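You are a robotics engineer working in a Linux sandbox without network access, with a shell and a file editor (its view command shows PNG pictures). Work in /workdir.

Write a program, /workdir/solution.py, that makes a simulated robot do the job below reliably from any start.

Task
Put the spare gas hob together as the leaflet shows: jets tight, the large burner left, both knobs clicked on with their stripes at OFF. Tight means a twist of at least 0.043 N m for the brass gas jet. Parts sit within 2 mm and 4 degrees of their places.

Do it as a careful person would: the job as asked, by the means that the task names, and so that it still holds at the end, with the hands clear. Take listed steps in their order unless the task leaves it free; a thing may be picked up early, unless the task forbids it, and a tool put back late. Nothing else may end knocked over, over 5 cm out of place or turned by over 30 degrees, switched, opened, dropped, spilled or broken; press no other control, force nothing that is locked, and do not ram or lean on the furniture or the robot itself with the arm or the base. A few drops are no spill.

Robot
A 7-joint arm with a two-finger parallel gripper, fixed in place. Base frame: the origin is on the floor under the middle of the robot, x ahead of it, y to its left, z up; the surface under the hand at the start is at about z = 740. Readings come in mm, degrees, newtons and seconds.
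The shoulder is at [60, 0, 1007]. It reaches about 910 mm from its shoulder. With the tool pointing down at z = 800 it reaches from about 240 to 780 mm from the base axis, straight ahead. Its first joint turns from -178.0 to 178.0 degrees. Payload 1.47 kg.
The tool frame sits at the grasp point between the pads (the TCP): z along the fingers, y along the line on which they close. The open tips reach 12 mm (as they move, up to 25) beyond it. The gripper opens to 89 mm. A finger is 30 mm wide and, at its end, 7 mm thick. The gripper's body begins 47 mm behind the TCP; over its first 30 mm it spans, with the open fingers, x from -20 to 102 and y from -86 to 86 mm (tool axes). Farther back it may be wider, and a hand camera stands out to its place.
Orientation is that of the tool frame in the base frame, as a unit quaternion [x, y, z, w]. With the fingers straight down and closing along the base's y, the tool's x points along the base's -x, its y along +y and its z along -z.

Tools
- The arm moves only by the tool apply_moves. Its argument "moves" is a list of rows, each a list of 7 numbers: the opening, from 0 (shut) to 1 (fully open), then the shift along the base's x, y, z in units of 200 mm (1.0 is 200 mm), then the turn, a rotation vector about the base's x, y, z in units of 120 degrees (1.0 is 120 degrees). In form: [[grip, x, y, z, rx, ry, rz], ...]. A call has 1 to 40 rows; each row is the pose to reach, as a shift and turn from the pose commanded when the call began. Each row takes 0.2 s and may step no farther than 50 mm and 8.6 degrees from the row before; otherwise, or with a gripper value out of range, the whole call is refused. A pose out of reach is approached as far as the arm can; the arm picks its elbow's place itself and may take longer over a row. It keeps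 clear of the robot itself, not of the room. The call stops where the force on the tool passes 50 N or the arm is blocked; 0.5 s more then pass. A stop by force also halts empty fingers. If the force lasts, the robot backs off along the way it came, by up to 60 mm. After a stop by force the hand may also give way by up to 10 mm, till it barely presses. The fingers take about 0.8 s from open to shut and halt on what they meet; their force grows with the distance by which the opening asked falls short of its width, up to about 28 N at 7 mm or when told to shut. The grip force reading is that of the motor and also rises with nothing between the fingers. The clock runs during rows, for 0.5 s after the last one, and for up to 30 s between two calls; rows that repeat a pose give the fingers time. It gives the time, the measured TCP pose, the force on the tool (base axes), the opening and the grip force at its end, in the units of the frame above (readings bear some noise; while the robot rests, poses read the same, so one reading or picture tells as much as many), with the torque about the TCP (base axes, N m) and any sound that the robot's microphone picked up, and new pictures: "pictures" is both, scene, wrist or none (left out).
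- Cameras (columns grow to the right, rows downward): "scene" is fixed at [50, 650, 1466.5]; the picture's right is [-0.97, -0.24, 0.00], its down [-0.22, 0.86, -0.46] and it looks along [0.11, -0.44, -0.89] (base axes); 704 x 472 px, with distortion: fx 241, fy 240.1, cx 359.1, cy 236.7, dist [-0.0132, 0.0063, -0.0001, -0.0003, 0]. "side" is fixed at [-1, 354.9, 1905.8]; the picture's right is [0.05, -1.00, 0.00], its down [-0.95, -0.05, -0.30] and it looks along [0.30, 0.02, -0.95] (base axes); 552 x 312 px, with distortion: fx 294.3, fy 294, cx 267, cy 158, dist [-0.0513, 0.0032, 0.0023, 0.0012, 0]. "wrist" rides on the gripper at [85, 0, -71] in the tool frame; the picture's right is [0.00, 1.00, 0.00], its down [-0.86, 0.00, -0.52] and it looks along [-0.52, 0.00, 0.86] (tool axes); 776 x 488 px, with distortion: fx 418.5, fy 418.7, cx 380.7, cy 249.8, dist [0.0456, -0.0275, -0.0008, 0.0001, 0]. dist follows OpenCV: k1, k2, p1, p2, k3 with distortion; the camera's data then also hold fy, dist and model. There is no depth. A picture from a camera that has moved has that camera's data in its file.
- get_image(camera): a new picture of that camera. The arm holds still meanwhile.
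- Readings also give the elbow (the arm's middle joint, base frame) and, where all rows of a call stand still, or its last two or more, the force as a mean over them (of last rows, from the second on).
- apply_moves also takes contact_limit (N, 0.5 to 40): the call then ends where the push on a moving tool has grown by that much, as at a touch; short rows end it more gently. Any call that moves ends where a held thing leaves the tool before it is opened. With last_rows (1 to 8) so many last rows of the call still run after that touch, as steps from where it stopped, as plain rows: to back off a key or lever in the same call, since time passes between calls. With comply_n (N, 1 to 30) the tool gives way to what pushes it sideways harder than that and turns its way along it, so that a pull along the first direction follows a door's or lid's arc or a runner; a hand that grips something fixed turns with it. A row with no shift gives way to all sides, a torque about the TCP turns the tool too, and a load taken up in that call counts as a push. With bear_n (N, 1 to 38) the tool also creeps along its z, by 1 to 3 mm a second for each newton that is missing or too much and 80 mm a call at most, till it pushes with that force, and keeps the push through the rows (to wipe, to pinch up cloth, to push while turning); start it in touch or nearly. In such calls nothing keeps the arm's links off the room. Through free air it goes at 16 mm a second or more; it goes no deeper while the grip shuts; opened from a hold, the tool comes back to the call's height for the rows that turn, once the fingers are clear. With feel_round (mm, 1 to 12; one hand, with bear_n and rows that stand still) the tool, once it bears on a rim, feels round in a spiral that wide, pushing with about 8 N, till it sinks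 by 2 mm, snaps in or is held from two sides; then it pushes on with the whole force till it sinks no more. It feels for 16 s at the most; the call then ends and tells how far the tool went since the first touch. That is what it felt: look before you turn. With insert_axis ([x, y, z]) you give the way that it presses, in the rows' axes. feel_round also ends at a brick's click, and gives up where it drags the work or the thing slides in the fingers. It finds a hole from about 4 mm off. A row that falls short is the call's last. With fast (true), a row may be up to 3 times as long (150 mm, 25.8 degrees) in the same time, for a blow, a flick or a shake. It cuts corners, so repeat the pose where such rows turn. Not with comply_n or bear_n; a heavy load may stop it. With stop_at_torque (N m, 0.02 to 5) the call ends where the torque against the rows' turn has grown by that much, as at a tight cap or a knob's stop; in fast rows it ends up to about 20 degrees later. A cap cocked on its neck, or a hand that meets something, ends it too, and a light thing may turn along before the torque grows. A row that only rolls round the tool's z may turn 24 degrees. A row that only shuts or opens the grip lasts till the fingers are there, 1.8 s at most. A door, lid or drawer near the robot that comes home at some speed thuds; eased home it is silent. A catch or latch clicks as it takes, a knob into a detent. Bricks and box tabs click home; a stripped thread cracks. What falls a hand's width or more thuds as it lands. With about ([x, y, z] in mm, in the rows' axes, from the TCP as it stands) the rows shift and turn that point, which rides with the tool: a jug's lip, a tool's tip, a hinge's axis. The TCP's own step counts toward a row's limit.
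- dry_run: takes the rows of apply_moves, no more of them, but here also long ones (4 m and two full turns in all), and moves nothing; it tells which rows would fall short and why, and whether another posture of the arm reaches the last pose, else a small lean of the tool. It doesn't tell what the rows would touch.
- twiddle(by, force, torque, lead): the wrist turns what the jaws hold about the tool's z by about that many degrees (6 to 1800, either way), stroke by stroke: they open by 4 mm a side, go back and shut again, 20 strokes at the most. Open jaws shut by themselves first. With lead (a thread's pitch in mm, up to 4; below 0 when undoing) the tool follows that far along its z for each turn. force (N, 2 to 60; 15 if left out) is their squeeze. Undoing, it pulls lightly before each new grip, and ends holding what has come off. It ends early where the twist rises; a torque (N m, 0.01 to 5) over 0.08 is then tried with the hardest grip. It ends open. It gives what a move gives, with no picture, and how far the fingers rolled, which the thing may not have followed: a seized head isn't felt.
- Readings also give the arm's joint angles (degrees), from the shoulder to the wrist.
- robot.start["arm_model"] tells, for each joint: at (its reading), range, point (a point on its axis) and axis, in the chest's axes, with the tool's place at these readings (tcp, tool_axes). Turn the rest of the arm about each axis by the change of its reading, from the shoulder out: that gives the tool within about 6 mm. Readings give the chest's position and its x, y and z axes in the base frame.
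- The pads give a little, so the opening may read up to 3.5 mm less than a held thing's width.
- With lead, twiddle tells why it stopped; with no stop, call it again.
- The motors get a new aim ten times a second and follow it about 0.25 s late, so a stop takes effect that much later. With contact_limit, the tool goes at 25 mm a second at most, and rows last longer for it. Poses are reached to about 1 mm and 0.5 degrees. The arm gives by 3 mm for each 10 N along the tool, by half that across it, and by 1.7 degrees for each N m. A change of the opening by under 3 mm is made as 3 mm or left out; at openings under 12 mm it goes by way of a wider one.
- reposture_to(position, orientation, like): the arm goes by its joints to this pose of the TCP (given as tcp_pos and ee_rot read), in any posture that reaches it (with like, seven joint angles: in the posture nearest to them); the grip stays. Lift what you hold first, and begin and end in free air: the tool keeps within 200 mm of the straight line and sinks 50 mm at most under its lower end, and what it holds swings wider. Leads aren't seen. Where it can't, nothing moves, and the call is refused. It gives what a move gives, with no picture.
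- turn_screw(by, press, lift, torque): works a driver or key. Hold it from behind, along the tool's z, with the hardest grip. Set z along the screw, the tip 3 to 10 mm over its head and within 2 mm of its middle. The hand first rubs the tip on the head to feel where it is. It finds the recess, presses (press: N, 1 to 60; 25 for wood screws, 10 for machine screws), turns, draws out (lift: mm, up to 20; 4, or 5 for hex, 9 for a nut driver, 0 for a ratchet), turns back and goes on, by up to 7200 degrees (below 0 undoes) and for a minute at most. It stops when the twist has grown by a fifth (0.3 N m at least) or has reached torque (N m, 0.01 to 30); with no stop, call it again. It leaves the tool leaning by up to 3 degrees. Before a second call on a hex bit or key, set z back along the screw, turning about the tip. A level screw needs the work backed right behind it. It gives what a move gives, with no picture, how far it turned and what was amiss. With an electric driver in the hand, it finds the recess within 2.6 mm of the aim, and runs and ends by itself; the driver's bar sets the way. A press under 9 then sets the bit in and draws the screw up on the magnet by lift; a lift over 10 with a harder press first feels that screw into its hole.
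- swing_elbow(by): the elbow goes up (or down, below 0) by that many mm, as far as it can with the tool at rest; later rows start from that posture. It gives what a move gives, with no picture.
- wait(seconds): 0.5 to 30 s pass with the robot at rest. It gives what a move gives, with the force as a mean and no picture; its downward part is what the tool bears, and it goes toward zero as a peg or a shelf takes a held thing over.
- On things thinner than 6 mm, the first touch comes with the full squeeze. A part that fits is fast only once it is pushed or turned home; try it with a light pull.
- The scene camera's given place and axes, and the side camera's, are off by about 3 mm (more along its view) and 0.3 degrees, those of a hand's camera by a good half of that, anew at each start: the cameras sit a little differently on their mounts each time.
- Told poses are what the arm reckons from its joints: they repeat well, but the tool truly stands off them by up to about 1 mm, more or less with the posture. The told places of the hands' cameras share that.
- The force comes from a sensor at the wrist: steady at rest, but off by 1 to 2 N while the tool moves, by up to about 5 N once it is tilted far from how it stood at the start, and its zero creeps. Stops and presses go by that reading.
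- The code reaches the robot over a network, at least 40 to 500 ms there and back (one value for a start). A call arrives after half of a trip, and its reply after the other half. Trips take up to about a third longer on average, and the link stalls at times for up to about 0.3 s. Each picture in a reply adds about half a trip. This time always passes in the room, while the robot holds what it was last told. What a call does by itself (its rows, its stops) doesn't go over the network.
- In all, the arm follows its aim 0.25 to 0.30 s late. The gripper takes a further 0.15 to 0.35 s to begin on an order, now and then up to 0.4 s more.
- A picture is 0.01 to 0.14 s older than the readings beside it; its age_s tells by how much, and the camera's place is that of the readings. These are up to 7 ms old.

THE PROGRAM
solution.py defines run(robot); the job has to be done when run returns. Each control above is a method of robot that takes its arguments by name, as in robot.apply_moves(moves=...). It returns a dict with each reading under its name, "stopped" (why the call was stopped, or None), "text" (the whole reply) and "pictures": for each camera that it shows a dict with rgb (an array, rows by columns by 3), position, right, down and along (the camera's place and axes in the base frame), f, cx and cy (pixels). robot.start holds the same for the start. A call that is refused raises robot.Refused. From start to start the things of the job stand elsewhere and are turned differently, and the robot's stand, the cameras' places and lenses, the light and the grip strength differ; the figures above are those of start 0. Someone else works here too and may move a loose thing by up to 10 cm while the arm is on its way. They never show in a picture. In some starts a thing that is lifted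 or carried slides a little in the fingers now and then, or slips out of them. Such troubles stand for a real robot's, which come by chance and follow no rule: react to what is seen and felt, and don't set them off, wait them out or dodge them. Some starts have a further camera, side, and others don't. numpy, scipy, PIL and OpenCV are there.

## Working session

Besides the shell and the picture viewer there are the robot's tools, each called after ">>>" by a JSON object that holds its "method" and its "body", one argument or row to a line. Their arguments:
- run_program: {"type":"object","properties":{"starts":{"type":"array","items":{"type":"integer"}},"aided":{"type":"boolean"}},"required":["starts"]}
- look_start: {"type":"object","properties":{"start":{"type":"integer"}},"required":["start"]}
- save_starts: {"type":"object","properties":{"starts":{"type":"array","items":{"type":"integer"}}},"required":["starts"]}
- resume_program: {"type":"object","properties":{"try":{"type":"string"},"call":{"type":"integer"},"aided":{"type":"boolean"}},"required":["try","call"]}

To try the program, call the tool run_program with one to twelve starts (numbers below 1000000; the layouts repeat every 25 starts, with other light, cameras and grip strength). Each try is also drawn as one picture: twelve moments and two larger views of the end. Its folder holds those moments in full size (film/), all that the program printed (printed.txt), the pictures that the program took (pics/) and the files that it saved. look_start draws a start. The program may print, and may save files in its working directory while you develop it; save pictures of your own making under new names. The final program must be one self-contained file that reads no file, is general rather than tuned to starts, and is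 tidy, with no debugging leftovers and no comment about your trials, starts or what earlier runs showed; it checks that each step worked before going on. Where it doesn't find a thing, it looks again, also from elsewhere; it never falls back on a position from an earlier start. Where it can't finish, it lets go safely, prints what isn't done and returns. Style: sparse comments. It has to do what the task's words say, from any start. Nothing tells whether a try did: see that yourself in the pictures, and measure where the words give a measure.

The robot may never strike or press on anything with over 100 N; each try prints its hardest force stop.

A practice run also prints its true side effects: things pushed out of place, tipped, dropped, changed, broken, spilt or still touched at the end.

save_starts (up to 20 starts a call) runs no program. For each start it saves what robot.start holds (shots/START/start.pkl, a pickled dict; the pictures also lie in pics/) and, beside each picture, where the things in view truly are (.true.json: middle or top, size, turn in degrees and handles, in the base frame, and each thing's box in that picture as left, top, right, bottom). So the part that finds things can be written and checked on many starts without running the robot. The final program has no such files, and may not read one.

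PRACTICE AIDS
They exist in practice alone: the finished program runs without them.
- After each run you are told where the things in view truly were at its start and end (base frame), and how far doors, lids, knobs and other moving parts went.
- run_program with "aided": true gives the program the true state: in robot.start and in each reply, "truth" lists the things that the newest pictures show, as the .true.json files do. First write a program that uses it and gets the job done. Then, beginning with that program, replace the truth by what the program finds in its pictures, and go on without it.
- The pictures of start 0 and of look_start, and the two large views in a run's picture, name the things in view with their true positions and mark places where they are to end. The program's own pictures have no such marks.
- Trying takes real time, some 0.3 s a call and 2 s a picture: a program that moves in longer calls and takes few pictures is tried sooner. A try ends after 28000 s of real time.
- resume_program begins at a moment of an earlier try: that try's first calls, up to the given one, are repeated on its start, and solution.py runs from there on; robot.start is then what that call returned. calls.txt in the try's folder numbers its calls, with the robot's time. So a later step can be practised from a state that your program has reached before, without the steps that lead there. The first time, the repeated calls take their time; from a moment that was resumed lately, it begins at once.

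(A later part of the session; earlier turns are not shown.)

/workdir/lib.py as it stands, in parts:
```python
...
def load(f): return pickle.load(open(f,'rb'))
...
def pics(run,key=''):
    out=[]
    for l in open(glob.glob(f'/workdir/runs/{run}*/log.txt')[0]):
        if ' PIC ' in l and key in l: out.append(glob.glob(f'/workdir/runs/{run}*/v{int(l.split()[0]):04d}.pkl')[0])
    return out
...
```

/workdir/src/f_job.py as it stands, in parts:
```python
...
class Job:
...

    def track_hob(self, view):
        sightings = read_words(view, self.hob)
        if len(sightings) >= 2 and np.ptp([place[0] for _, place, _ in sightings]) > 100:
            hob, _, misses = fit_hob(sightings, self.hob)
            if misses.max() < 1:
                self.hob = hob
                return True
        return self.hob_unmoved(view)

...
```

```bash
cd /workdir && sed -n '30,125p' runs/019_start3/log.txt | cut -c1-250
```

```text
28 look_at.travel.go t 43.9 [481.2, 43.5, 843.2] F [-0.2, -0.3, -0.4] Mz 0.03 w 88.8 q [0, -5, 8, 158, 6, 2, -4] 
29 look_at.travel.go t 44.9 [480.8, 43.9, 823.8] F [-0.3, 0.0, -0.6] Mz 0.01 w 88.8 q [0, -1, 8, 158, 5, -2, -4] 
30 PIC examine.look_at.snap
## examine jet at [36.0, -246.0, -50.0] -> [514.3, 52.4, 747.0] up 0 err [-0.8, -2.1, -0.0] true tilt 90 yaw -141.0 mine 38.0
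## choose_grasp twist 32 pitch 0 roll 0 slack 274 intr 0
31 travel.rise.go t 47.6 [481.3, 42.3, 842.7] F [-0.1, 0.1, -0.5] Mz 0.0 w 23.7 q [0, -5, 7, 158, 6, 2, -5] 
32 pick.travel.go t 49.5 [507.4, 46.4, 843.3] F [0.0, -0.3, -0.1] Mz 0.0 w 23.7 q [4, 7, 2, 131, 0, 42, -32] 
33 pick.travel.go t 50.6 [507.9, 46.8, 792.9] F [0.3, 0.0, 0.1] Mz 0.0 w 23.7 q [4, 13, 2, 133, -1, 34, -31] 
34 PIC lay_jet.pick.snap
35 pick.lower.go t 53.6 [507.1, 46.5, 765.5] F [0.2, 0.0, -0.2] Mz 0.01 w 23.7 q [4, 17, 2, 133, -1, 30, -31] 
36 lay_jet.pick.grip t 55.1 [507.3, 46.6, 765.5] F [0.1, -0.2, -0.3] Mz 0.0 w 13.7 q [4, 17, 2, 133, -1, 30, -31] 
37 travel.rise.go t 55.9 [506.4, 46.4, 806.1] F [0.1, 0.0, -0.8] Mz 0.0 w 13.7 q [4, 11, 2, 133, -1, 36, -31] 
38 travel.rise.go t 56.8 [506.9, 47.1, 839.8] F [0.4, -0.4, -0.5] Mz 0.0 w 13.7 q [4, 7, 2, 132, -1, 41, -32] 
39 carry.travel.go t 58.9 [647.2, 89.5, 840.1] F [0.5, -0.1, -0.3] Mz 0.01 w 13.7 q [0, 32, 10, 96, -6, 53, -81] 
40 lay_jet.set_down.go t 59.7 [646.8, 89.8, 823.9] F [0.0, 0.0, -1.1] Mz 0.0 w 13.7 q [0, 33, 10, 96, -7, 51, -80] 
41 set_down.lower.go t 61.9 [646.4, 89.8, 815.7] F [0.2, -0.1, 0.1] Mz 0.01 w 13.7 q [0, 34, 10, 96, -7, 50, -80] stopped in row 8: TOUCH
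42 set_down.let_go.grip t 63.2 [646.4, 89.8, 815.6] F [0.4, 0.0, -0.3] Mz 0.01 w 22.9 q [0, 34, 10, 96, -7, 50, -80] 
43 look_at.rise.go t 64.1 [646.6, 89.5, 842.8] F [0.1, 0.4, -0.3] Mz 0.0 w 22.9 q [0, 31, 10, 95, -6, 54, -81] 
44 look_at.travel.go t 67.2 [617.6, 85.6, 849.3] F [0.3, -0.4, -0.5] Mz 0.03 w 88.8 q [15, 16, -6, 129, 6, 11, -5] 
45 PIC examine.look_at.snap
## examine jet at [-0.0, -105.0, 0.0] -> [646.1, 99.3, 797.0] up 0 err [-0.2, -1.7, 0.0] true tilt 90 yaw 3.0 mine 94.0
46 travel.rise.go t 69.5 [617.1, 85.4, 858.6] F [-0.2, -0.1, -0.8] Mz 0.0 w 25.9 q [15, 14, -6, 129, 6, 12, -4] 
47 tip_jet.travel.go t 72.8 [647.8, 68.9, 858.6] F [1.4, 0.6, 0.5] Mz 0.17 w 25.9 q [-52, 66, 56, 84, 18, 69, -113] 
48 swing_elbow t 74.3 [648.7, 69.0, 859.2] F [1.6, 0.4, -0.1] Mz 0.2 w 25.9 q [-25, 51, 15, 82, 53, 84, -131] out of reach, approached as far as the arm can: row 1
49 tip_jet.travel.go t 75.2 [648.1, 68.7, 834.8] F [1.3, 0.4, 0.5] Mz 0.15 w 25.9 q [-25, 53, 15, 81, 53, 83, -132] 
50 PIC _run_code.tip_jet.snap
51 tip_jet.lower.go t 79.3 [647.6, 68.8, 814.5] F [1.1, 0.0, 0.7] Mz 0.14 w 25.9 q [-25, 56, 15, 80, 52, 82, -134] stopped in row 17: TOUCH
52 _run_code.tip_jet.go t 80.2 [647.9, 68.5, 815.5] F [1.0, 0.2, -0.1] Mz 0.12 w 25.9 q [-25, 56, 15, 80, 52, 82, -133] 
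53 _run_code.tip_jet.grip t 81.4 [647.9, 68.5, 815.5] F [1.1, 0.4, 0.3] Mz 0.15 w 14.1 q [-25, 56, 15, 80, 52, 82, -133] 
54 _run_code.tip_jet.go t 82.4 [647.3, 68.6, 840.8] F [1.6, 0.1, -0.1] Mz 0.19 w 14.1 q [-26, 52, 16, 81, 53, 83, -132] 
55 _run_code.tip_jet.go t 85.6 [645.0, 109.5, 843.7] F [-0.3, -0.2, 0.0] Mz 0.03 w 14.1 q [27, 36, -12, 90, -14, 61, -70] 
56 _run_code.tip_jet.go t 86.5 [644.9, 109.0, 826.5] F [-0.7, -0.4, 0.2] Mz 0.05 w 14.1 q [27, 37, -12, 91, -14, 58, -69] 
57 tip_jet.lower.go t 88.1 [645.5, 109.2, 821.8] F [-0.4, 0.2, 0.3] Mz 0.03 w 14.1 q [26, 37, -12, 91, -14, 58, -69] stopped in row 5: TOUCH
58 _run_code.tip_jet.grip t 89.8 [645.5, 109.2, 821.8] F [-0.5, -0.2, 0.2] Mz 0.04 w 25.5 q [26, 37, -12, 91, -14, 58, -69] 
59 _run_code.tip_jet.go t 90.7 [645.3, 109.3, 861.2] F [-0.6, 0.0, 0.0] Mz 0.04 w 25.5 q [26, 34, -12, 89, -15, 62, -71] 
60 look_at.travel.go t 94.0 [617.3, 86.0, 849.2] F [0.3, -0.4, -0.5] Mz 0.03 w 88.8 q [27, 16, -17, 128, 18, 11, -14] 
61 PIC examine.look_at.snap
## examine jet at [-1.0, -105.0, 0.0] -> [647.4, 92.2, 790.0] up 1 err [-0.6, -0.8, 0.0] true tilt 0 yaw 88.0 mine 0.0
## choose_grasp twist 0 pitch 0 roll 0 slack 126 intr 0
62 pick.travel.go t 96.6 [646.9, 92.4, 846.7] F [0.0, -0.2, -0.3] Mz 0.0 w 24.1 q [27, 33, -22, 95, 14, 55, -9] 
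63 PIC _run_code.pick.snap
64 pick.lower.go t 99.6 [647.5, 92.2, 820.1] F [-0.1, -0.1, -0.4] Mz 0.0 w 24.1 q [26, 35, -21, 96, 15, 52, -9] 
65 _run_code.pick.grip t 101.1 [647.5, 92.1, 820.1] F [-0.1, -0.1, -0.4] Mz 0.0 w 13.7 q [26, 35, -21, 96, 15, 52, -9] 
66 PIC _run_code.put_in_place.snap
## in_hand jet shift [-0.7, -0.0, -0.0] tilt -0.5 share 0.93 TRUE shift [0.4, 0.2, 0.2] tilt 0
67 travel.rise.go t 102.3 [647.3, 92.1, 850.9] F [-0.1, -0.4, -0.5] Mz 0.0 w 13.7 q [26, 32, -21, 95, 14, 56, -9] 
68 carry.travel.go t 103.6 [746.6, 182.0, 851.7] F [0.0, -0.5, -0.2] Mz 0.0 w 13.7 q [21, 62, -16, 42, 14, 77, -5] 
69 PIC _run_code.put_in_place.snap
## in_hand jet shift [0.6, -0.8, 0.0] tilt 0.3 share 0.82 TRUE shift [0.5, -0.9, 1.8] tilt 0
## hob_unmoved False 1
70 put_in_place.lower_home.go t 104.9 [746.2, 183.5, 829.5] F [-0.1, -0.2, -0.8] Mz 0.0 w 13.7 q [21, 63, -15, 44, 14, 74, -5] 
71 lower_home.lower.go t 106.5 [746.4, 183.7, 826.1] F [-0.4, 0.5, -0.1] Mz 0.0 w 13.7 q [21, 63, -15, 44, 14, 74, -5] stopped in row 5: TOUCH
72 _run_code.put_in_place.lower_home t 113.7 [745.6, 184.8, 823.4] F [-0.5, -0.1, 0.7] Mz 0.01 w 13.7 q [21, 63, -15, 45, 14, 74, -5] the tool went since the first touch: [-0.9, 0.9, -3.0] stopped in row 3: it sank and bears again, or is held from tw
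73 lower_home.lower.go t 114.9 [745.6, 184.8, 823.4] F [-0.1, -0.2, -0.1] Mz 0.0 w 13.7 q [21, 63, -15, 44, 14, 74, -5] stopped in row 3: TOUCH
## lower_home short 3.5
74 _run_code.put_in_place.screw_on t 116.5 [745.7, 185.2, 823.1] F [-1.1, -0.2, 3.1] Mz 0.01 w 13.7 q [24, 64, -22, 44, 21, 75, 53] 
75 _run_code.put_in_place.screw_on t 118.3 [745.8, 185.4, 822.7] F [2.7, 0.3, 1.9] Mz 0.01 w 13.7 q [27, 65, -30, 44, 28, 75, 111] 
76 put_in_place.screw_on.go t 119.9 [745.8, 185.4, 822.7] F [-0.1, -0.1, -2.3] Mz -0.01 w 13.7 q [27, 66, -30, 44, 27, 76, 111] 
77 travel.rise.go t 120.8 [742.2, 183.7, 831.6] F [-1.1, 1.0, -18.7] Mz -0.01 w 13.7 q [26, 66, -29, 41, 27, 79, 112] 
78 travel.rise.go t 121.6 [742.0, 183.6, 832.8] F [1.2, 2.9, -18.7] Mz -0.02 w 14.1 q [26, 66, -29, 40, 27, 80, 112] 
79 carry.travel.go t 123.1 [670.7, 111.0, 861.4] F [-0.2, -0.4, -0.3] Mz 0.0 w 0.0 q [36, 39, -35, 86, 24, 61, 101] stopped in row 4: the held thing left the tool
!! fit stopped in row 4: the held thing left the tool; the commanded pose is now the measured one
```

```bash
cd /workdir && cat > hobtrack.py <<'E'
import sys
from lib import *
for run in sys.argv[1:]:
    last={}
    print(run)
    for f in pics(run):
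        d=load(f)
        for t in d['T']:
            if t['name']=='spare gas hob':
                k=(tuple(t['centre']),t['yaw'])
                if last.get('h')!=k: print('  ',f[-8:-4],d['where'],k)
                last['h']=k
E
python3 hobtrack.py 019_start0 019_start3 019_start4 019_start10 018_start1
```

```text
019_start0
   0003 locate_hob.look_at.snap ((446.0, 379.0, 770.0), -41.0)
   0106 examine.look_at.snap ((442.0, 381.0, 770.0), -40.0)
   0115 examine.look_at.snap ((440.0, 380.0, 770.0), -39.0)
   0129 examine.look_at.snap ((442.0, 382.0, 770.0), -40.0)
   0139 examine.look_at.snap ((439.0, 381.0, 770.0), -39.0)
   0150 examine.look_at.snap ((437.0, 382.0, 770.0), -39.0)
019_start3
   0003 locate_hob.look_at.snap ((723.0, 84.0, 770.0), -86.0)
019_start4
   0003 locate_hob.look_at.snap ((449.0, 476.0, 770.0), -45.0)
019_start10
   0003 locate_hob.look_at.snap ((479.0, -387.0, 770.0), -135.0)
018_start1
   0003 locate_hob.look_at.snap ((424.0, 423.0, 770.0), -45.0)
   0161 sits_right.look_at.snap ((424.0, 422.0, 770.0), -45.0)
```

```bash
cd /workdir && for r in 019_start4 019_start10; do echo == $r; grep -E '^(##|!!)' runs/$r/log.txt | grep -vE 'hob_unmoved True|DONE' | cut -c4-150 | sed 's/ true tilt/ T/; s/in_hand/ih/; s/choose_grasp/cg/; s/track_hob/th/'; done
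```

```text
== 019_start4
locate_hob True [462.4, 504.7, 790.0] -44.75 err [-0.6, -1.1] 0.25
calibrate [0.95, -0.54, 0.27, -0.2, -0.17, 0.07] [462.6, 504.4, 790.0] -44.89 err [-0.3, -1.4] 0.11
examine jet at [-23.0, -184.0, -50.0] -> [324.1, 394.8, 747.0] up 0 err [-0.4, -0.3, -0.0] T 90 yaw -161.0 mine 20.0
cg twist -37 pitch 0 roll 0 slack 256 intr 0
examine jet at [-0.0, -105.0, 0.0] -> [382.9, 436.9, 797.0] up 0 err [-0.5, -0.1, -0.0] T 90 yaw 46.0 mine 138.0
examine jet at [0.0, -104.0, 0.0] -> [390.0, 431.0, 790.0] up 1 err [0.0, 0.0, 0.0] T 0 yaw 127.0 mine 0.0
cg twist 0 pitch 0 roll 0 slack 177 intr 0
ih jet shift [-0.9, -0.1, -0.0] tilt -0.8 share 1.00 TRUE shift [0.3, 0.7, 0.1] tilt 0
ih jet shift [-1.7, -0.5, -0.0] tilt -1.1 share 0.96 TRUE shift [0.0, -0.1, -0.9] tilt 0
lower_home short 3.1
th True 3 [462.6, 504.0, 790.0] -44.94 err [-0.3, -1.8] 0.06
sits_right jet -1 True err [0.3, -0.9, 0.0] T 0 yaw 133.0 mine 45.1 z [790.0, 808.0]
examine jet at [487.0, -154.0, -50.0] -> None
examine jet at [522.0, -126.0, -50.0] -> None
examine jet at [10.0, -227.0, -50.0] -> [315.6, 339.5, 747.0] up 0 err [0.5, -1.0, -0.0] T 90 yaw -144.0 mine 38.0
cg twist -15 pitch 0 roll 0 slack 308 intr 0
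examine jet at [-0.0, -105.0, 0.0] -> [382.0, 436.0, 797.0] up 0 err [-0.5, -0.3, 0.0] T 90 yaw 45.0 mine 136.0
examine jet at [-0.0, -105.0, 0.0] -> [388.5, 429.8, 790.0] up 1 err [-0.5, -0.2, 0.0] T 0 yaw 124.0 mine 0.0
cg twist 0 pitch 0 roll 0 slack 179 intr 0
ih jet shift [-0.9, -0.3, 0.0] tilt -1.1 share 1.00 TRUE shift [0.4, 0.4, -0.0] tilt 0
ih jet shift [-0.8, -0.0, 0.0] tilt -1.7 share 0.96 TRUE shift [1.6, 0.5, -1.5] tilt 0
hob_unmoved False 0
lower_home short 3.0
th True 3 [462.7, 504.3, 790.0] -44.91 err [-0.2, -1.4] 0.09
sits_right jet 1 True err [0.1, -0.8, 0.0] T 0 yaw 115.0 mine 45.1 z [790.0, 808.0]
examine mixing tube at [-104.0, -187.0, -50.0] -> [256.3, 446.4, 740.0] up 1 err [0.3, -0.6, 0.0] T 0 yaw 45.0 mine 0.0
cg twist 0 pitch 0 roll 0 slack 236 intr 0
ih mixing tube shift [-0.1, -0.4, 0.0] tilt -0.0 share 1.00 TRUE shift [-0.4, 0.4, 0.0] tilt 0
ih mixing tube shift [0.7, -0.1, -0.0] tilt 0.3 share 0.98 TRUE shift [-0.0, 0.4, 0.8] tilt 0
lower_home short 0.0
th True 3 [463.3, 503.5, 790.0] -45.02 err [0.4, -2.2] -0.02
sits_right mixing tube -1 True err [0.2, -1.2, 0.0] T 0 yaw 38.0 mine 45.0 z [790.0, 816.0]
examine mixing tube at [170.0, -204.0, -50.0] -> [438.5, 242.0, 740.0] up 1 err [-0.5, 0.0, 0.0] T 0 yaw -6.0 mine 0.0
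cg twist 0 pitch 0 roll 0 slack 275 intr 0
ih mixing tube shift [-0.3, -0.1, 0.0] tilt -0.3 share 1.00 TRUE shift [0.5, 0.2, -0.2] tilt 0
ih mixing tube shift [0.1, -0.2, 0.0] tilt -0.1 share 1.00 TRUE shift [0.8, 0.1, -0.2] tilt 0
hob_unmoved False 0
lower_home short -0.2
th True 3 [462.5, 504.7, 790.0] -44.87 err [-0.5, -1.1] 0.13
sits_right mixing tube 1 True err [-1.2, -0.4, 0.0] T 0 yaw 5.0 mine 45.1 z [790.0, 816.0]
examine drip ring at [-308.0, -97.0, -50.0] -> [176.5, 654.2, 740.0] up 1 err [-0.5, -0.8, 0.5] T 0 yaw -31.0 mine 0.0
cg twist 5 pitch 0 roll 0 slack 57 intr 0
ih drip ring shift [0.8, -0.1, 0.0] tilt 0.1 share 0.96 TRUE shift [0.4, 0.5, 0.9] tilt 0
ih drip ring shift [1.5, 0.3, 0.0] tilt 0.9 share 0.79 TRUE shift [1.0, 0.3, 1.1] tilt 0
hob_unmoved False 0
lower_home short 1.3
th True 2 [462.4, 504.0, 790.0] -44.93 err [-0.5, -1.7] 0.07
sits_right drip ring -1 True err [0.1, -0.8, 0.5] T 0 yaw -52.0 mine 45.1 z [790.0, 805.0]
examine drip ring at [307.0, -179.0, -50.0] -> [554.5, 161.5, 740.0] up 1 err [-0.5, -0.5, 0.5] T 0 yaw -40.0 mine 0.0
cg twist 6 pitch 0 roll 0 slack 201 intr 0
ih drip ring shift [1.0, 0.8, -0.0] tilt 0.6 share 0.96 TRUE shift [0.5, 0.6, 0.4] tilt 0
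ih drip ring shift [0.8, 1.0, 0.0] tilt -0.2 share 0.71 TRUE shift [1.0, 1.2, 0.5] tilt 1
lower_home short 1.2
th True 2 [462.4, 504.2, 790.0] -44.84 err [-0.5, -1.5] 0.16
sits_right drip ring 1 True err [-2.2, 0.2, 0.5] T 0 yaw -16.0 mine 45.2 z [790.0, 805.0]
examine large crown at [509.0, -144.0, -50.0] -> [722.5, 44.7, 740.0] up 1 err [-0.5, -0.3, 0.0] T 0 yaw -127.0 mine 0.0
cg twist 0 pitch 0 roll 0 slack 60 intr 0
ih large crown shift [-0.5, -0.2, -0.0] tilt -0.6 share 0.92 TRUE shift [0.1, -0.3, 0.2] tilt 0
ih large crown shift [-0.8, -0.4, -0.0] tilt 0.1 share 0.96 TRUE shift [-0.2, 0.1, -0.1] tilt 0
hob_unmoved False 0
lower_home short 0.3
th True 3 [462.6, 503.9, 790.0] -44.95 err [-0.4, -1.9] 0.05
sits_right large crown -1 True err [-0.7, 0.0, 0.0] T 0 yaw -73.0 mine 45.1 z [808.0, 826.0]
examine small crown at [-513.0, -220.0, -50.0] -> [-55.4, 710.5, 740.0] up 1 err [0.6, -0.5, 0.0] T 0 yaw -87.0 mine 0.0
cg twist 0 pitch 10 roll 0 slack 45 intr 0
examine small crown at [-513.0, -220.0, -50.0] -> None
examine small crown at [-426.0, -197.0, -50.0] -> [21.9, 666.1, 740.0] up 1 err [-0.1, 0.1, 0.0] T 0 yaw -83.0 mine 0.0
cg twist -15 pitch 0 roll 0 slack 57 intr 0
ih small crown shift [-0.4, -0.5, 0.0] tilt -0.6 share 0.98 TRUE shift [0.3, 0.0, 0.3] tilt 0
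ih small crown shift [-1.1, -0.2, 0.0] tilt -1.2 share 0.97 TRUE shift [0.3, -0.1, -0.9] tilt 0
hob_unmoved False 1
lower_home short 0.3
th True 3 [462.4, 504.5, 790.0] -44.90 err [-0.5, -1.3] 0.10
sits_right small crown 1 True err [-0.3, 0.3, 0.0] T 0 yaw -119.0 mine 45.1 z [808.0, 826.0]
examine large cap at [421.0, -215.0, -50.0] -> [612.1, 55.8, 740.0] up 1 err [0.1, -0.2, -0.5] T 0 yaw -39.0 mine 0.0
cg twist 0 pitch 0 roll 0 slack 169 intr 0
ih large cap shift [0.5, 0.3, 0.0] tilt -2.3 share 0.76 TRUE shift [0.1, 0.1, -0.6] tilt 0
ih large cap shift [-0.3, -0.6, -0.0] tilt -0.5 share 0.80 TRUE shift [0.1, -0.6, 0.0] tilt 0
hob_unmoved False 0
lower_home short 0.6
th True 3 [462.5, 504.0, 790.0] -44.97 err [-0.4, -1.8] 0.03
sits_right large cap -1 True err [-0.8, -0.9, -0.5] T 0 yaw 14.0 mine 45.0 z [820.0, 835.0]
examine small cap at [-454.0, -74.0, -50.0] -> [90.3, 774.5, 740.0] up 1 err [-0.7, 0.5, -0.5] T 0 yaw -173.0 mine 0.0
cg twist 0 pitch 20 roll 0 slack 27 intr 0
ih small cap shift [0.1, -0.5, 0.0] tilt 1.2 share 0.86 TRUE shift [-0.6, -0.4, -0.3] tilt 0
ih small cap shift [-0.1, -0.1, -0.0] tilt 8.3 share 1.00 TRUE shift [-0.3, 0.5, 0.6] tilt 0
lower_home short 0.7
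th True 3 [462.7, 504.4, 790.0] -44.91 err [-0.2, -1.3] 0.09
sits_right small cap 1 True err [0.0, 0.3, -0.5] T 0 yaw 142.0 mine 45.1 z [820.0, 835.0]
examine pan support at [-365.0, 79.0, -50.0] -> [259.4, 819.1, 740.0] up 1 err [-0.6, -0.9, 0.0] T 0 yaw -39.0 mine 51.2
cg twist -27 pitch 30 roll 0 slack 22 intr 0
ih pan support shift [0.7, 0.6, 0.4] tilt 0.1 share 0.69 TRUE shift [0.7, -0.0, 0.4] tilt 0
ih pan support shift [-3.2, 0.7, -1.9] tilt -1.5 share 0.29 TRUE shift [-15.6, 0.1, 5.4] tilt 21
lower_home short 0.2
th True 2 [462.7, 504.4, 790.0] -44.91 err [-0.2, -1.3] 0.09
sits_right pan support -1 True err [0.4, -1.4, 0.0] T 0 yaw -45.0 mine 45.1 z [790.0, 846.0]
examine pan support at [330.0, -6.0, -50.0] -> [692.4, 268.2, 740.0] up 1 err [-0.6, -0.8, 0.0] T 0 yaw 117.0 mine 26.5
cg twist 4 pitch 0 roll 0 slack 77 intr 0
ih pan support shift [-1.7, 1.5, -0.0] tilt -0.3 share 0.46 TRUE shift [0.2, 0.5, -0.4] tilt 0
ih pan support shift [-1.1, -1.1, 0.0] tilt -0.9 share 0.51 TRUE shift [0.6, -1.0, -0.7] tilt 0
lower_home short -0.6
th True 2 [462.7, 504.4, 790.0] -44.91 err [-0.2, -1.3] 0.09
sits_right pan support 1 True err [0.0, -0.7, 0.0] T 0 yaw 136.0 mine 45.1 z [790.0, 846.0]
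examine knob at [-161.0, -214.0, -50.0] -> [196.4, 469.0, 740.0] up 1 err [-0.6, -0.0, 0.5] T 0 yaw 95.0 mine -175.5
cg twist 111 pitch 0 roll 0 slack 235 intr 0
ih knob shift [2.9, -0.5, -0.0] tilt 4.3 share 0.86 TRUE shift [-0.9, -0.1, -0.6] tilt 0
ih knob shift [2.0, -0.3, 0.0] tilt 4.5 share 0.86 TRUE shift [-0.8, 0.7, 0.2] tilt 0
lower_home short 1.1
th True 3 [462.6, 504.0, 790.0] -44.86 err [-0.3, -1.8] 0.14
sits_right knob -1 True err [0.0, -0.6, 0.5] T 0 yaw -45.0 mine 45.1 z [792.0, 819.0]
examine knob at [175.0, -262.0, -50.0] -> [401.5, 197.0, 740.0] up 1 err [-0.5, -0.0, 0.5] T 0 yaw 137.0 mine -133.4
cg twist 17 pitch 0 roll 0 slack 329 intr 0
examine knob at [-0.0, -105.0, 0.0] -> [388.5, 429.8, 790.0] up 1 err [-0.5, -0.2, 0.5] T 0 yaw -135.0 mine -45.3
cg twist -98 pitch 0 roll 0 slack 178 intr 3
ih knob shift [3.2, 0.3, 0.0] tilt 4.3 share 0.88 TRUE shift [-0.5, 0.0, -1.1] tilt 0
ih knob shift [2.3, 0.6, 0.0] tilt 4.4 share 0.81 TRUE shift [-0.0, 0.7, -0.7] tilt 0
lower_home short 0.8
th True 1 [462.3, 504.2, 790.0] -44.92 err [-0.7, -1.5] 0.08
sits_right knob 1 True err [-0.8, -0.5, 0.5] T 0 yaw -45.0 mine 45.1 z [792.0, 819.0]
== 019_start10
locate_hob True [508.9, -403.0, 790.0] -135.22 err [0.1, -2.1] -0.22
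calibrate [-2.23, -3.75, 0.44, -0.43, -0.15, -0.37] [507.9, -400.6, 790.0] -135.09 err [-0.9, 0.3] -0.09
examine jet at [64.0, -209.0, -50.0] -> [311.0, -287.6, 747.0] up 0 err [0.3, -0.5, 0.0] T 90 yaw -63.0 mine 118.0
cg twist -13 pitch 0 roll 0 slack 333 intr 0
examine jet at [-0.0, -105.0, 0.0] -> [439.3, -318.6, 797.0] up 0 err [0.3, -0.3, -0.0] T 90 yaw 136.0 mine 48.0
examine jet at [-0.0, -106.0, 0.0] -> [434.6, -324.8, 790.0] up 1 err [0.6, 0.2, 0.0] T 0 yaw 59.0 mine 0.0
cg twist 0 pitch 0 roll 0 slack 224 intr 0
ih jet shift [-1.0, -0.3, 0.0] tilt -0.3 share 0.96 TRUE shift [-0.4, -0.3, 0.0] tilt 0
ih jet shift [-0.7, -0.2, -0.0] tilt -0.3 share 0.89 TRUE shift [-0.8, -0.3, 0.3] tilt 1
lower_home short 3.3
th True 2 [508.1, -401.0, 790.0] -135.10 err [-0.6, -0.1] -0.10
sits_right jet -1 True err [0.5, 0.1, 0.0] T 0 yaw 68.0 mine -45.1 z [790.0, 808.0]
examine jet at [119.0, -286.0, -50.0] -> [215.3, -298.0, 747.0] up 0 err [3.3, 10.3, 0.0] T 90 yaw 87.0 mine -178.0
cg twist 62 pitch 0 roll 0 slack 380 intr 0
examine jet at [135.0, -280.0, -50.0] -> [207.8, -327.1, 747.0] up 0 err [-0.4, -1.6, -0.0] T 90 yaw 60.0 mine 150.0
cg twist -145 pitch 0 roll 0 slack 358 intr 0
examine jet at [-0.0, -105.0, 0.0] -> [440.0, -320.3, 797.0] up 0 err [-0.3, 0.3, 0.0] T 90 yaw -45.0 mine 46.0
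examine jet at [0.0, -105.0, 0.0] -> [434.9, -326.4, 790.0] up 1 err [-0.1, -0.4, 0.0] T 0 yaw -123.0 mine 0.0
cg twist -15 pitch 0 roll 0 slack 223 intr 0
ih jet shift [-0.3, -0.9, -0.0] tilt 0.1 share 0.96 TRUE shift [0.1, -0.8, 0.2] tilt 0
ih jet shift [-0.3, -0.2, -0.0] tilt -0.4 share 0.93 TRUE shift [-0.2, -0.8, 0.5] tilt 0
hob_unmoved False 1
lower_home short 3.2
th True 4 [507.5, -400.3, 790.0] -135.13 err [-1.2, 0.6] -0.13
sits_right jet 1 True err [0.2, -0.4, 0.0] T 0 yaw -118.0 mine -45.1 z [790.0, 808.0]
examine mixing tube at [277.0, -76.0, -50.0] -> [258.6, -543.7, 740.0] up 1 err [0.6, -0.7, 0.0] T 0 yaw -123.0 mine 0.0
cg twist 0 pitch 0 roll 0 slack 145 intr 0
ih mixing tube shift [-0.7, -0.6, -0.0] tilt -1.0 share 1.00 TRUE shift [-0.2, -0.8, -0.4] tilt 1
ih mixing tube shift [-0.3, -0.1, -0.0] tilt -0.8 share 1.00 TRUE shift [0.2, -0.6, -0.6] tilt 1
hob_unmoved False 0
lower_home short -0.2
th True 2 [508.0, -400.5, 790.0] -135.12 err [-0.7, 0.5] -0.12
sits_right mixing tube -1 True err [0.4, 0.6, 0.0] T 0 yaw -86.0 mine -45.1 z [790.0, 816.0]
examine mixing tube at [-243.0, 34.0, -50.0] -> [705.4, -254.5, 740.0] up 1 err [0.4, -0.5, 0.0] T 0 yaw -5.0 mine 0.0
cg twist 0 pitch 0 roll 0 slack 30 intr 0
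ih mixing tube shift [-0.4, -0.3, -0.0] tilt -0.2 share 1.00 TRUE shift [-0.9, -0.8, 0.1] tilt 0
ih mixing tube shift [-0.0, 0.4, 0.0] tilt -0.0 share 1.00 TRUE shift [-1.3, 0.3, 0.5] tilt 0
hob_unmoved False 1
lower_home short -0.1
th True 3 [507.7, -400.3, 790.0] -135.11 err [-1.1, 0.7] -0.11
sits_right mixing tube 1 True err [-0.7, -0.4, 0.0] T 0 yaw -34.0 mine -45.1 z [790.0, 816.0]
examine drip ring at [-274.0, -211.0, -50.0] -> [552.8, -58.7, 740.0] up 1 err [0.8, -0.7, 0.5] T 0 yaw -135.0 mine 0.0
cg twist 6 pitch 0 roll 0 slack 225 intr 0
ih drip ring shift [2.0, 0.6, -0.0] tilt 0.9 share 0.88 TRUE shift [1.5, -0.5, 0.5] tilt 0
ih drip ring shift [1.7, 0.8, -0.0] tilt 1.0 share 0.74 TRUE shift [1.0, 0.9, 1.2] tilt 0
hob_unmoved False 0
lower_home short 0.5
th True 2 [508.1, -400.7, 790.0] -135.10 err [-0.6, 0.2] -0.10
sits_right drip ring -1 True err [0.5, 1.4, 0.5] T 0 yaw -163.0 mine -45.1 z [790.0, 805.0]
examine drip ring at [296.0, -221.0, -50.0] -> [143.0, -452.9, 740.0] up 1 err [0.0, 0.1, 0.5] T 0 yaw 111.0 mine 0.0
cg twist -7 pitch 0 roll 0 slack 260 intr 0
ih drip ring shift [0.6, -0.5, 0.0] tilt -0.8 share 0.86 TRUE shift [0.1, -0.9, -0.5] tilt 0
ih drip ring shift [0.9, -0.6, 0.0] tilt -0.3 share 0.81 TRUE shift [0.7, -0.6, 0.2] tilt 0
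lower_home short -0.1
th True 3 [507.7, -400.3, 790.0] -135.09 err [-1.0, 0.6] -0.09
sits_right drip ring 1 True err [-0.6, 0.6, 0.5] T 0 yaw 140.0 mine -45.1 z [790.0, 805.0]
examine large crown at [502.0, 38.0, -50.0] -> [179.4, -781.4, 740.0] up 1 err [0.4, -0.4, 0.0] T 0 yaw 135.0 mine 0.0
cg twist 0 pitch 20 roll 0 slack 11 intr 0
ih large crown shift [-0.3, -0.8, -0.1] tilt -1.4 share 0.87 TRUE shift [0.2, -1.0, -0.6] tilt 0
ih large crown shift [-0.7, -0.4, -0.3] tilt -1.3 share 0.89 TRUE shift [-0.1, -0.2, -1.7] tilt 0
hob_unmoved False 0
lower_home short -1.8
th True 2 [508.0, -400.9, 790.0] -135.10 err [-0.7, 0.0] -0.10
sits_right large crown -1 True err [0.4, -0.8, 0.0] T 0 yaw -175.0 mine -45.1 z [808.0, 826.0]
examine small crown at [-384.0, -201.0, -50.0] -> [637.5, 13.1, 740.0] up 1 err [0.5, 0.1, 0.0] T 0 yaw -168.0 mine 0.0
cg twist 0 pitch 0 roll 0 slack 146 intr 0
ih small crown shift [-0.8, -0.2, -0.0] tilt -0.6 share 0.94 TRUE shift [-0.4, -0.3, 0.0] tilt 0
ih small crown shift [-1.2, 0.2, -0.0] tilt -1.0 share 0.98 TRUE shift [-0.4, 0.1, -0.8] tilt 0
hob_unmoved False 1
lower_home short 0.2
th True 4 [507.5, -400.4, 790.0] -135.13 err [-1.2, 0.6] -0.13
sits_right small crown 1 True err [-0.8, 0.5, 0.0] T 0 yaw 140.0 mine -45.1 z [808.0, 826.0]
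examine large cap at [503.0, -192.0, -50.0] -> [15.2, -619.7, 740.0] up 1 err [0.2, -0.7, -0.5] T 0 yaw 61.0 mine 0.0
cg twist 0 pitch 0 roll 0 slack 103 intr 0
ih large cap shift [0.5, -0.9, -0.0] tilt -2.8 share 0.82 TRUE shift [-0.7, -0.8, -0.6] tilt 0
ih large cap shift [-0.3, -0.4, -0.0] tilt -0.6 share 0.89 TRUE shift [0.1, 0.0, -0.5] tilt 0
hob_unmoved False 0
lower_home short 0.6
th True 3 [507.5, -400.8, 790.0] -135.16 err [-1.3, 0.1] -0.16
sits_right large cap -1 True err [-0.1, -0.8, -0.5] T 0 yaw 122.0 mine -45.2 z [820.0, 835.0]
examine small cap at [-503.0, -239.0, -50.0] -> [696.0, 124.4, 740.0] up 1 err [-0.0, -0.6, -0.5] T 0 yaw 150.0 mine 0.0
cg twist -15 pitch 0 roll 0 slack 76 intr 0
ih small cap shift [0.4, -0.0, 0.0] tilt 0.2 share 0.89 TRUE shift [0.0, 0.1, -0.4] tilt 0
ih small cap shift [0.6, -0.2, -0.0] tilt 0.8 share 1.00 TRUE shift [-0.4, 0.2, 0.3] tilt 0
lower_home short 0.8
th True 4 [507.5, -400.5, 790.0] -135.12 err [-1.3, 0.4] -0.12
sits_right small cap 1 True err [-0.9, 0.4, -0.5] T 0 yaw 104.0 mine -45.1 z [820.0, 835.0]
examine pan support at [-402.0, 3.0, -50.0] -> [792.5, -118.7, 740.0] up 1 err [0.5, -0.7, 0.0] T 0 yaw -17.0 mine 73.2
cg twist -8 pitch 0 roll 0 slack 22 intr 0
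ih pan support shift [-0.7, -0.5, -0.0] tilt -0.1 share 0.78 TRUE shift [-0.6, -0.4, 0.8] tilt 0
ih pan support shift [-0.7, 0.4, -0.0] tilt -0.9 share 0.66 TRUE shift [-0.3, 1.0, 0.0] tilt 0
lower_home short 0.6
th True 2 [507.5, -400.5, 790.0] -135.12 err [-1.3, 0.4] -0.12
sits_right pan support -1 True err [-0.2, 0.6, 0.0] T 0 yaw -45.0 mine -45.1 z [790.0, 846.0]
examine pan support at [347.0, 71.0, -50.0] -> [312.5, -695.3, 740.0] up 1 err [0.5, 0.7, 0.0] T 0 yaw -32.0 mine 58.3
cg twist 41 pitch 0 roll 0 slack 15 intr 0
ih pan support shift [-1.0, 0.4, -0.0] tilt -0.7 share 0.51 TRUE shift [0.1, -0.6, -0.5] tilt 0
ih pan support shift [-1.5, 0.3, -0.0] tilt -0.9 share 0.61 TRUE shift [0.0, -0.4, -0.5] tilt 0
lower_home short -0.4
th True 3 [507.7, -400.6, 790.0] -135.17 err [-1.1, 0.3] -0.17
sits_right pan support 1 True err [0.3, -0.7, 0.0] T 0 yaw -45.0 mine -45.2 z [790.0, 846.0]
examine knob at [-8.0, -232.0, -50.0] -> [343.5, -230.1, 740.0] up 1 err [0.5, -0.1, 0.5] T 0 yaw 41.0 mine 131.1
cg twist -10 pitch 0 roll 0 slack 358 intr 0
examine knob at [-0.0, -105.0, 0.0] -> [434.4, -326.8, 790.0] up 1 err [0.4, 0.2, 0.5] T 0 yaw 135.0 mine -135.5
cg twist -94 pitch 0 roll 0 slack 221 intr 3
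ih knob shift [3.4, -0.8, 0.0] tilt 3.8 share 0.84 TRUE shift [0.6, 0.5, -0.8] tilt 0
ih knob shift [3.5, -0.4, 0.0] tilt 3.7 share 0.86 TRUE shift [0.7, -0.2, -0.9] tilt 0
lower_home short 0.6
th True 2 [507.7, -400.6, 790.0] -135.17 err [-1.1, 0.3] -0.17
sits_right knob -1 True err [-0.1, 0.1, 0.5] T 0 yaw -135.0 mine -45.2 z [792.0, 819.0]
examine knob at [143.0, -199.0, -50.0] -> [266.9, -359.5, 740.0] up 1 err [0.9, -0.5, 0.5] T 0 yaw -158.0 mine -68.5
cg twist -8 pitch 0 roll 0 slack 309 intr 0
ih knob shift [2.7, -0.7, 0.0] tilt 4.7 share 0.81 TRUE shift [-0.4, -0.1, -1.1] tilt 0
ih knob shift [2.9, -0.5, -0.0] tilt 4.4 share 0.86 TRUE shift [0.1, -0.8, -0.9] tilt 0
lower_home short 0.7
th True 2 [507.4, -400.3, 790.0] -135.19 err [-1.4, 0.6] -0.19
sits_right knob 1 True err [-0.2, -0.6, 0.5] T 0 yaw -135.0 mine -45.2 z [792.0, 819.0]
```

```bash
cd /workdir && grep -n -B14 -A16 'TRUE shift \[-15.6' runs/019_start4/log.txt | cut -c1-230; grep -h -A3 'click_on' runs/019_start4/log.txt runs/019_start10/log.txt | cut -c1-200
```

```text
471-368 PIC examine.look_at.snap
472-## examine pan support at [-365.0, 79.0, -50.0] -> [259.4, 819.1, 740.0] up 1 err [-0.6, -0.9, 0.0] true tilt 0 yaw -39.0 mine 51.2
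473-## choose_grasp twist -27 pitch 30 roll 0 slack 22 intr 0
474-369 pick.travel.go t 748.1 [231.2, 784.7, 877.1] F [0.5, -0.4, 0.6] Mz 0.06 w 21.6 q [78, 60, 5, 51, -26, 45, 43] 
475-370 pick.travel.go t 749.1 [231.4, 783.5, 837.9] F [0.0, -0.9, -0.4] Mz 0.06 w 21.6 q [78, 62, 4, 53, -27, 41, 45] 
476-371 PIC _run_code.pick.snap
477-372 pick.lower.go t 752.4 [231.4, 784.5, 813.2] F [0.4, -0.3, 0.8] Mz 0.05 w 21.6 q [78, 64, 4, 53, -28, 39, 46] 
478-373 _run_code.pick.grip t 753.9 [231.5, 784.3, 812.8] F [0.7, -0.6, 0.5] Mz 0.06 w 8.1 q [78, 64, 4, 53, -28, 39, 46] 
479-374 PIC _run_code.put_in_place.snap
480-## in_hand pan support shift [0.7, 0.6, 0.4] tilt 0.1 share 0.69 TRUE shift [0.7, -0.0, 0.4] tilt 0
481-375 travel.rise.go t 756.0 [230.6, 784.5, 853.4] F [0.8, -0.3, -3.4] Mz 0.07 w 8.1 q [78, 61, 5, 52, -26, 43, 44] 
482-376 travel.rise.go t 757.9 [231.6, 784.0, 926.5] F [0.5, -0.5, -3.7] Mz 0.05 w 8.1 q [78, 58, 6, 47, -25, 51, 40] 
483-377 carry.travel.go t 760.8 [367.9, 535.8, 927.3] F [0.8, -0.4, -3.4] Mz 0.07 w 8.1 q [57, 15, 4, 116, -24, 21, 36] 
484-378 PIC _run_code.put_in_place.snap
485:## in_hand pan support shift [-3.2, 0.7, -1.9] tilt -1.5 share 0.29 TRUE shift [-15.6, 0.1, 5.4] tilt 21
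486-## hob_unmoved True 1
487-379 put_in_place.lower_home.go t 763.1 [368.3, 534.8, 875.8] F [0.7, -0.1, -2.4] Mz 0.07 w 8.1 q [59, 20, 0, 118, -30, 14, 42] 
488-380 lower_home.lower.go t 764.9 [369.3, 534.9, 870.2] F [2.6, 1.1, -4.7] Mz 0.1 w 8.1 q [59, 21, 0, 118, -31, 14, 42] stopped in row 6: TOUCH
489-381 _run_code.put_in_place.lower_home t 782.8 [367.3, 535.1, 863.1] F [1.2, -3.0, 0.6] Mz -0.12 w 8.1 q [63, 22, -5, 119, -36, 9, 48] the tool went since the first touch: [-1.5, -0.1, -1.2]
490-382 lower_home.lower.go t 784.1 [367.6, 534.9, 863.1] F [1.0, -1.4, -1.5] Mz -0.04 w 8.1 q [63, 22, -5, 119, -36, 9, 47] stopped in row 2: TOUCH
491-## lower_home short 0.2
492-383 put_in_place.let_go.grip t 785.4 [366.9, 535.5, 863.2] F [0.6, -0.4, 0.5] Mz 0.06 w 17.6 q [62, 22, -4, 119, -36, 9, 46] 
493-384 put_in_place.rise.go t 786.3 [367.3, 535.1, 897.6] F [0.8, -0.2, 0.6] Mz 0.06 w 17.6 q [59, 18, 1, 119, -30, 14, 40] 
494-385 look_at.travel.go t 787.5 [365.0, 458.8, 928.1] F [0.4, -1.2, 0.4] Mz 0.08 w 3.6 q [41, 4, 16, 129, -2, 22, 1] 
495-386 PIC sits_right.look_at.snap
496-## hob_unmoved True 2
497-## track_hob True 2 [462.7, 504.4, 790.0] -44.91 err [-0.2, -1.3] 0.09
498-## sits_right pan support -1 True err [0.4, -1.4, 0.0] true tilt 0 yaw -45.0 mine 45.1 z [790.0, 846.0]
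499-## fit DONE pan support -1 setbacks 0 t 787.5 cpu 60
500-387 look_at.travel.go t 797.5 [673.9, 260.9, 893.1] F [0.7, -0.4, 0.5] Mz 0.04 w 88.8 q [23, 27, 0, 102, 0, 26, 0] 
501-388 PIC examine.look_at.snap
424 click_on.lower.go t 887.2 [317.5, 483.9, 831.8] F [1.1, -0.3, 1.2] Mz 0.01 w 12.0 q [58, 24, 4, 108, -2, 47, 18] stopped in row 9: TOUCH
425 click_on.lower.go t 891.0 [317.2, 483.9, 831.7] F [0.6, -0.8, 1.9] Mz 0.01 w 12.0 q [58, 24, 5, 108, -2, 47, 18] stopped in row 15: TOUCH
426 click_on.lower.go t 895.6 [317.3, 483.9, 830.7] F [1.2, -0.5, 1.3] Mz 0.01 w 12.0 q [58, 24, 5, 109, -3, 47, 18] heard: snap stopped in row 20: TOUCH
427 put_in_place.let_go.grip t 897.3 [316.8, 483.4, 830.9] F [0.9, -0.5, 0.7] Mz 0.01 w 20.8 q [58, 24, 5, 109, -3, 47, 18] 
428 put_in_place.rise.go t 898.2 [317.1, 483.2, 865.8] F [0.9, -0.4, 0.7] Mz 0.01 w 20.8 q [57, 21, 5, 107, -2, 52, 18] 
429 look_at.rise.go t 899.2 [316.8, 482.8, 888.4] F [1.0, -0.5, 0.9] Mz 0.01 w 20.8 q [57, 19, 5, 106, -2, 55, 18] 
--
467 click_on.lower.go t 985.9 [442.6, 359.4, 831.5] F [0.4, -0.8, 1.5] Mz 0.01 w 12.0 q [41, 20, 2, 115, -1, 45, -2] stopped in row 9: TOUCH
468 click_on.lower.go t 989.3 [442.4, 359.4, 831.5] F [0.4, -1.2, 2.3] Mz 0.0 w 12.0 q [41, 20, 3, 115, -1, 45, -2] stopped in row 14: TOUCH
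469 click_on.lower.go t 993.6 [442.0, 359.5, 830.0] F [-1.9, -3.1, 2.7] Mz 0.03 w 12.0 q [40, 20, 3, 115, -1, 45, -2] heard: snap stopped in row 18: TOUCH
470 put_in_place.let_go.grip t 995.0 [442.9, 358.9, 830.1] F [1.0, -0.2, 0.5] Mz 0.01 w 20.8 q [40, 20, 3, 115, -1, 45, -2] 
471 put_in_place.rise.go t 995.9 [442.6, 358.9, 865.8] F [0.6, -0.4, 0.7] Mz 0.01 w 20.8 q [40, 17, 3, 113, -1, 50, -2] 
472 look_at.rise.go t 996.8 [442.1, 358.9, 887.8] F [1.0, -0.2, 0.6] Mz 0.01 w 20.8 q [40, 15, 3, 112, -1, 53, -2] 
--
442 click_on.lower.go t 857.6 [486.9, -254.4, 831.4] F [-0.3, -1.4, 0.9] Mz 0.01 w 12.0 q [-28, 16, -2, 121, 1, 43, 14] stopped in row 9: TOUCH
443 click_on.lower.go t 860.7 [486.9, -254.5, 831.4] F [-0.7, -1.3, 1.1] Mz 0.02 w 12.0 q [-28, 16, -2, 121, 1, 43, 14] stopped in row 13: TOUCH
444 click_on.lower.go t 864.8 [486.9, -254.5, 831.4] F [-1.7, -0.7, 3.4] Mz 0.01 w 12.0 q [-28, 16, -3, 121, 1, 43, 14] stopped in row 17: TOUCH
445 click_on.lower.go t 870.0 [487.0, -254.8, 829.2] F [-0.9, -0.8, 3.3] Mz 0.01 w 12.0 q [-28, 16, -3, 121, 1, 43, 14] heard: snap stopped in row 23: TOUCH
446 put_in_place.let_go.grip t 871.6 [486.9, -254.9, 829.3] F [-0.6, -1.6, 0.9] Mz 0.02 w 20.8 q [-28, 16, -3, 121, 1, 43, 14] 
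447 put_in_place.rise.go t 872.6 [486.6, -255.1, 863.5] F [-0.1, -1.6, 0.2] Mz 0.02 w 20.8 q [-28, 12, -3, 120, 1, 48, 14] 
448 look_at.rise.go t 873.4 [486.6, -254.7, 887.2] F [-0.2, -1.5, 0.1] Mz 0.01 w 20.8 q [-28, 10, -3, 118, 1, 51, 14] 
--
468 click_on.lower.go t 918.2 [362.2, -379.2, 831.5] F [-0.2, -1.0, 1.3] Mz 0.02 w 12.0 q [-38, 14, -13, 124, 5, 43, -10] stopped in row 9: TOUCH
469 click_on.lower.go t 921.3 [362.2, -379.1, 831.5] F [-0.9, -0.2, 2.5] Mz 0.02 w 12.0 q [-38, 14, -13, 124, 5, 43, -10] stopped in row 13: TOUCH
470 click_on.lower.go t 925.2 [362.3, -379.1, 831.4] F [-1.1, 0.4, 3.4] Mz 0.02 w 12.0 q [-38, 14, -14, 124, 5, 43, -10] stopped in row 17: TOUCH
471 click_on.lower.go t 930.3 [362.2, -379.0, 829.1] F [-0.5, -0.6, 0.4] Mz 0.05 w 12.0 q [-38, 14, -14, 124, 5, 42, -10] heard: snap stopped in row 22: TOUCH
472 put_in_place.let_go.grip t 931.5 [362.6, -379.4, 829.1] F [0.7, -1.4, 2.8] Mz 0.02 w 20.8 q [-38, 15, -14, 124, 5, 42, -10] 
473 put_in_place.rise.go t 933.1 [362.4, -379.0, 863.4] F [-0.3, -1.2, 0.2] Mz 0.02 w 20.8 q [-38, 11, -14, 122, 4, 48, -9] 
474 look_at.rise.go t 933.9 [362.2, -379.1, 887.2] F [-0.7, -1.3, 0.0] Mz 0.02 w 20.8 q [-38, 9, -14, 121, 3, 51, -8] 
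```

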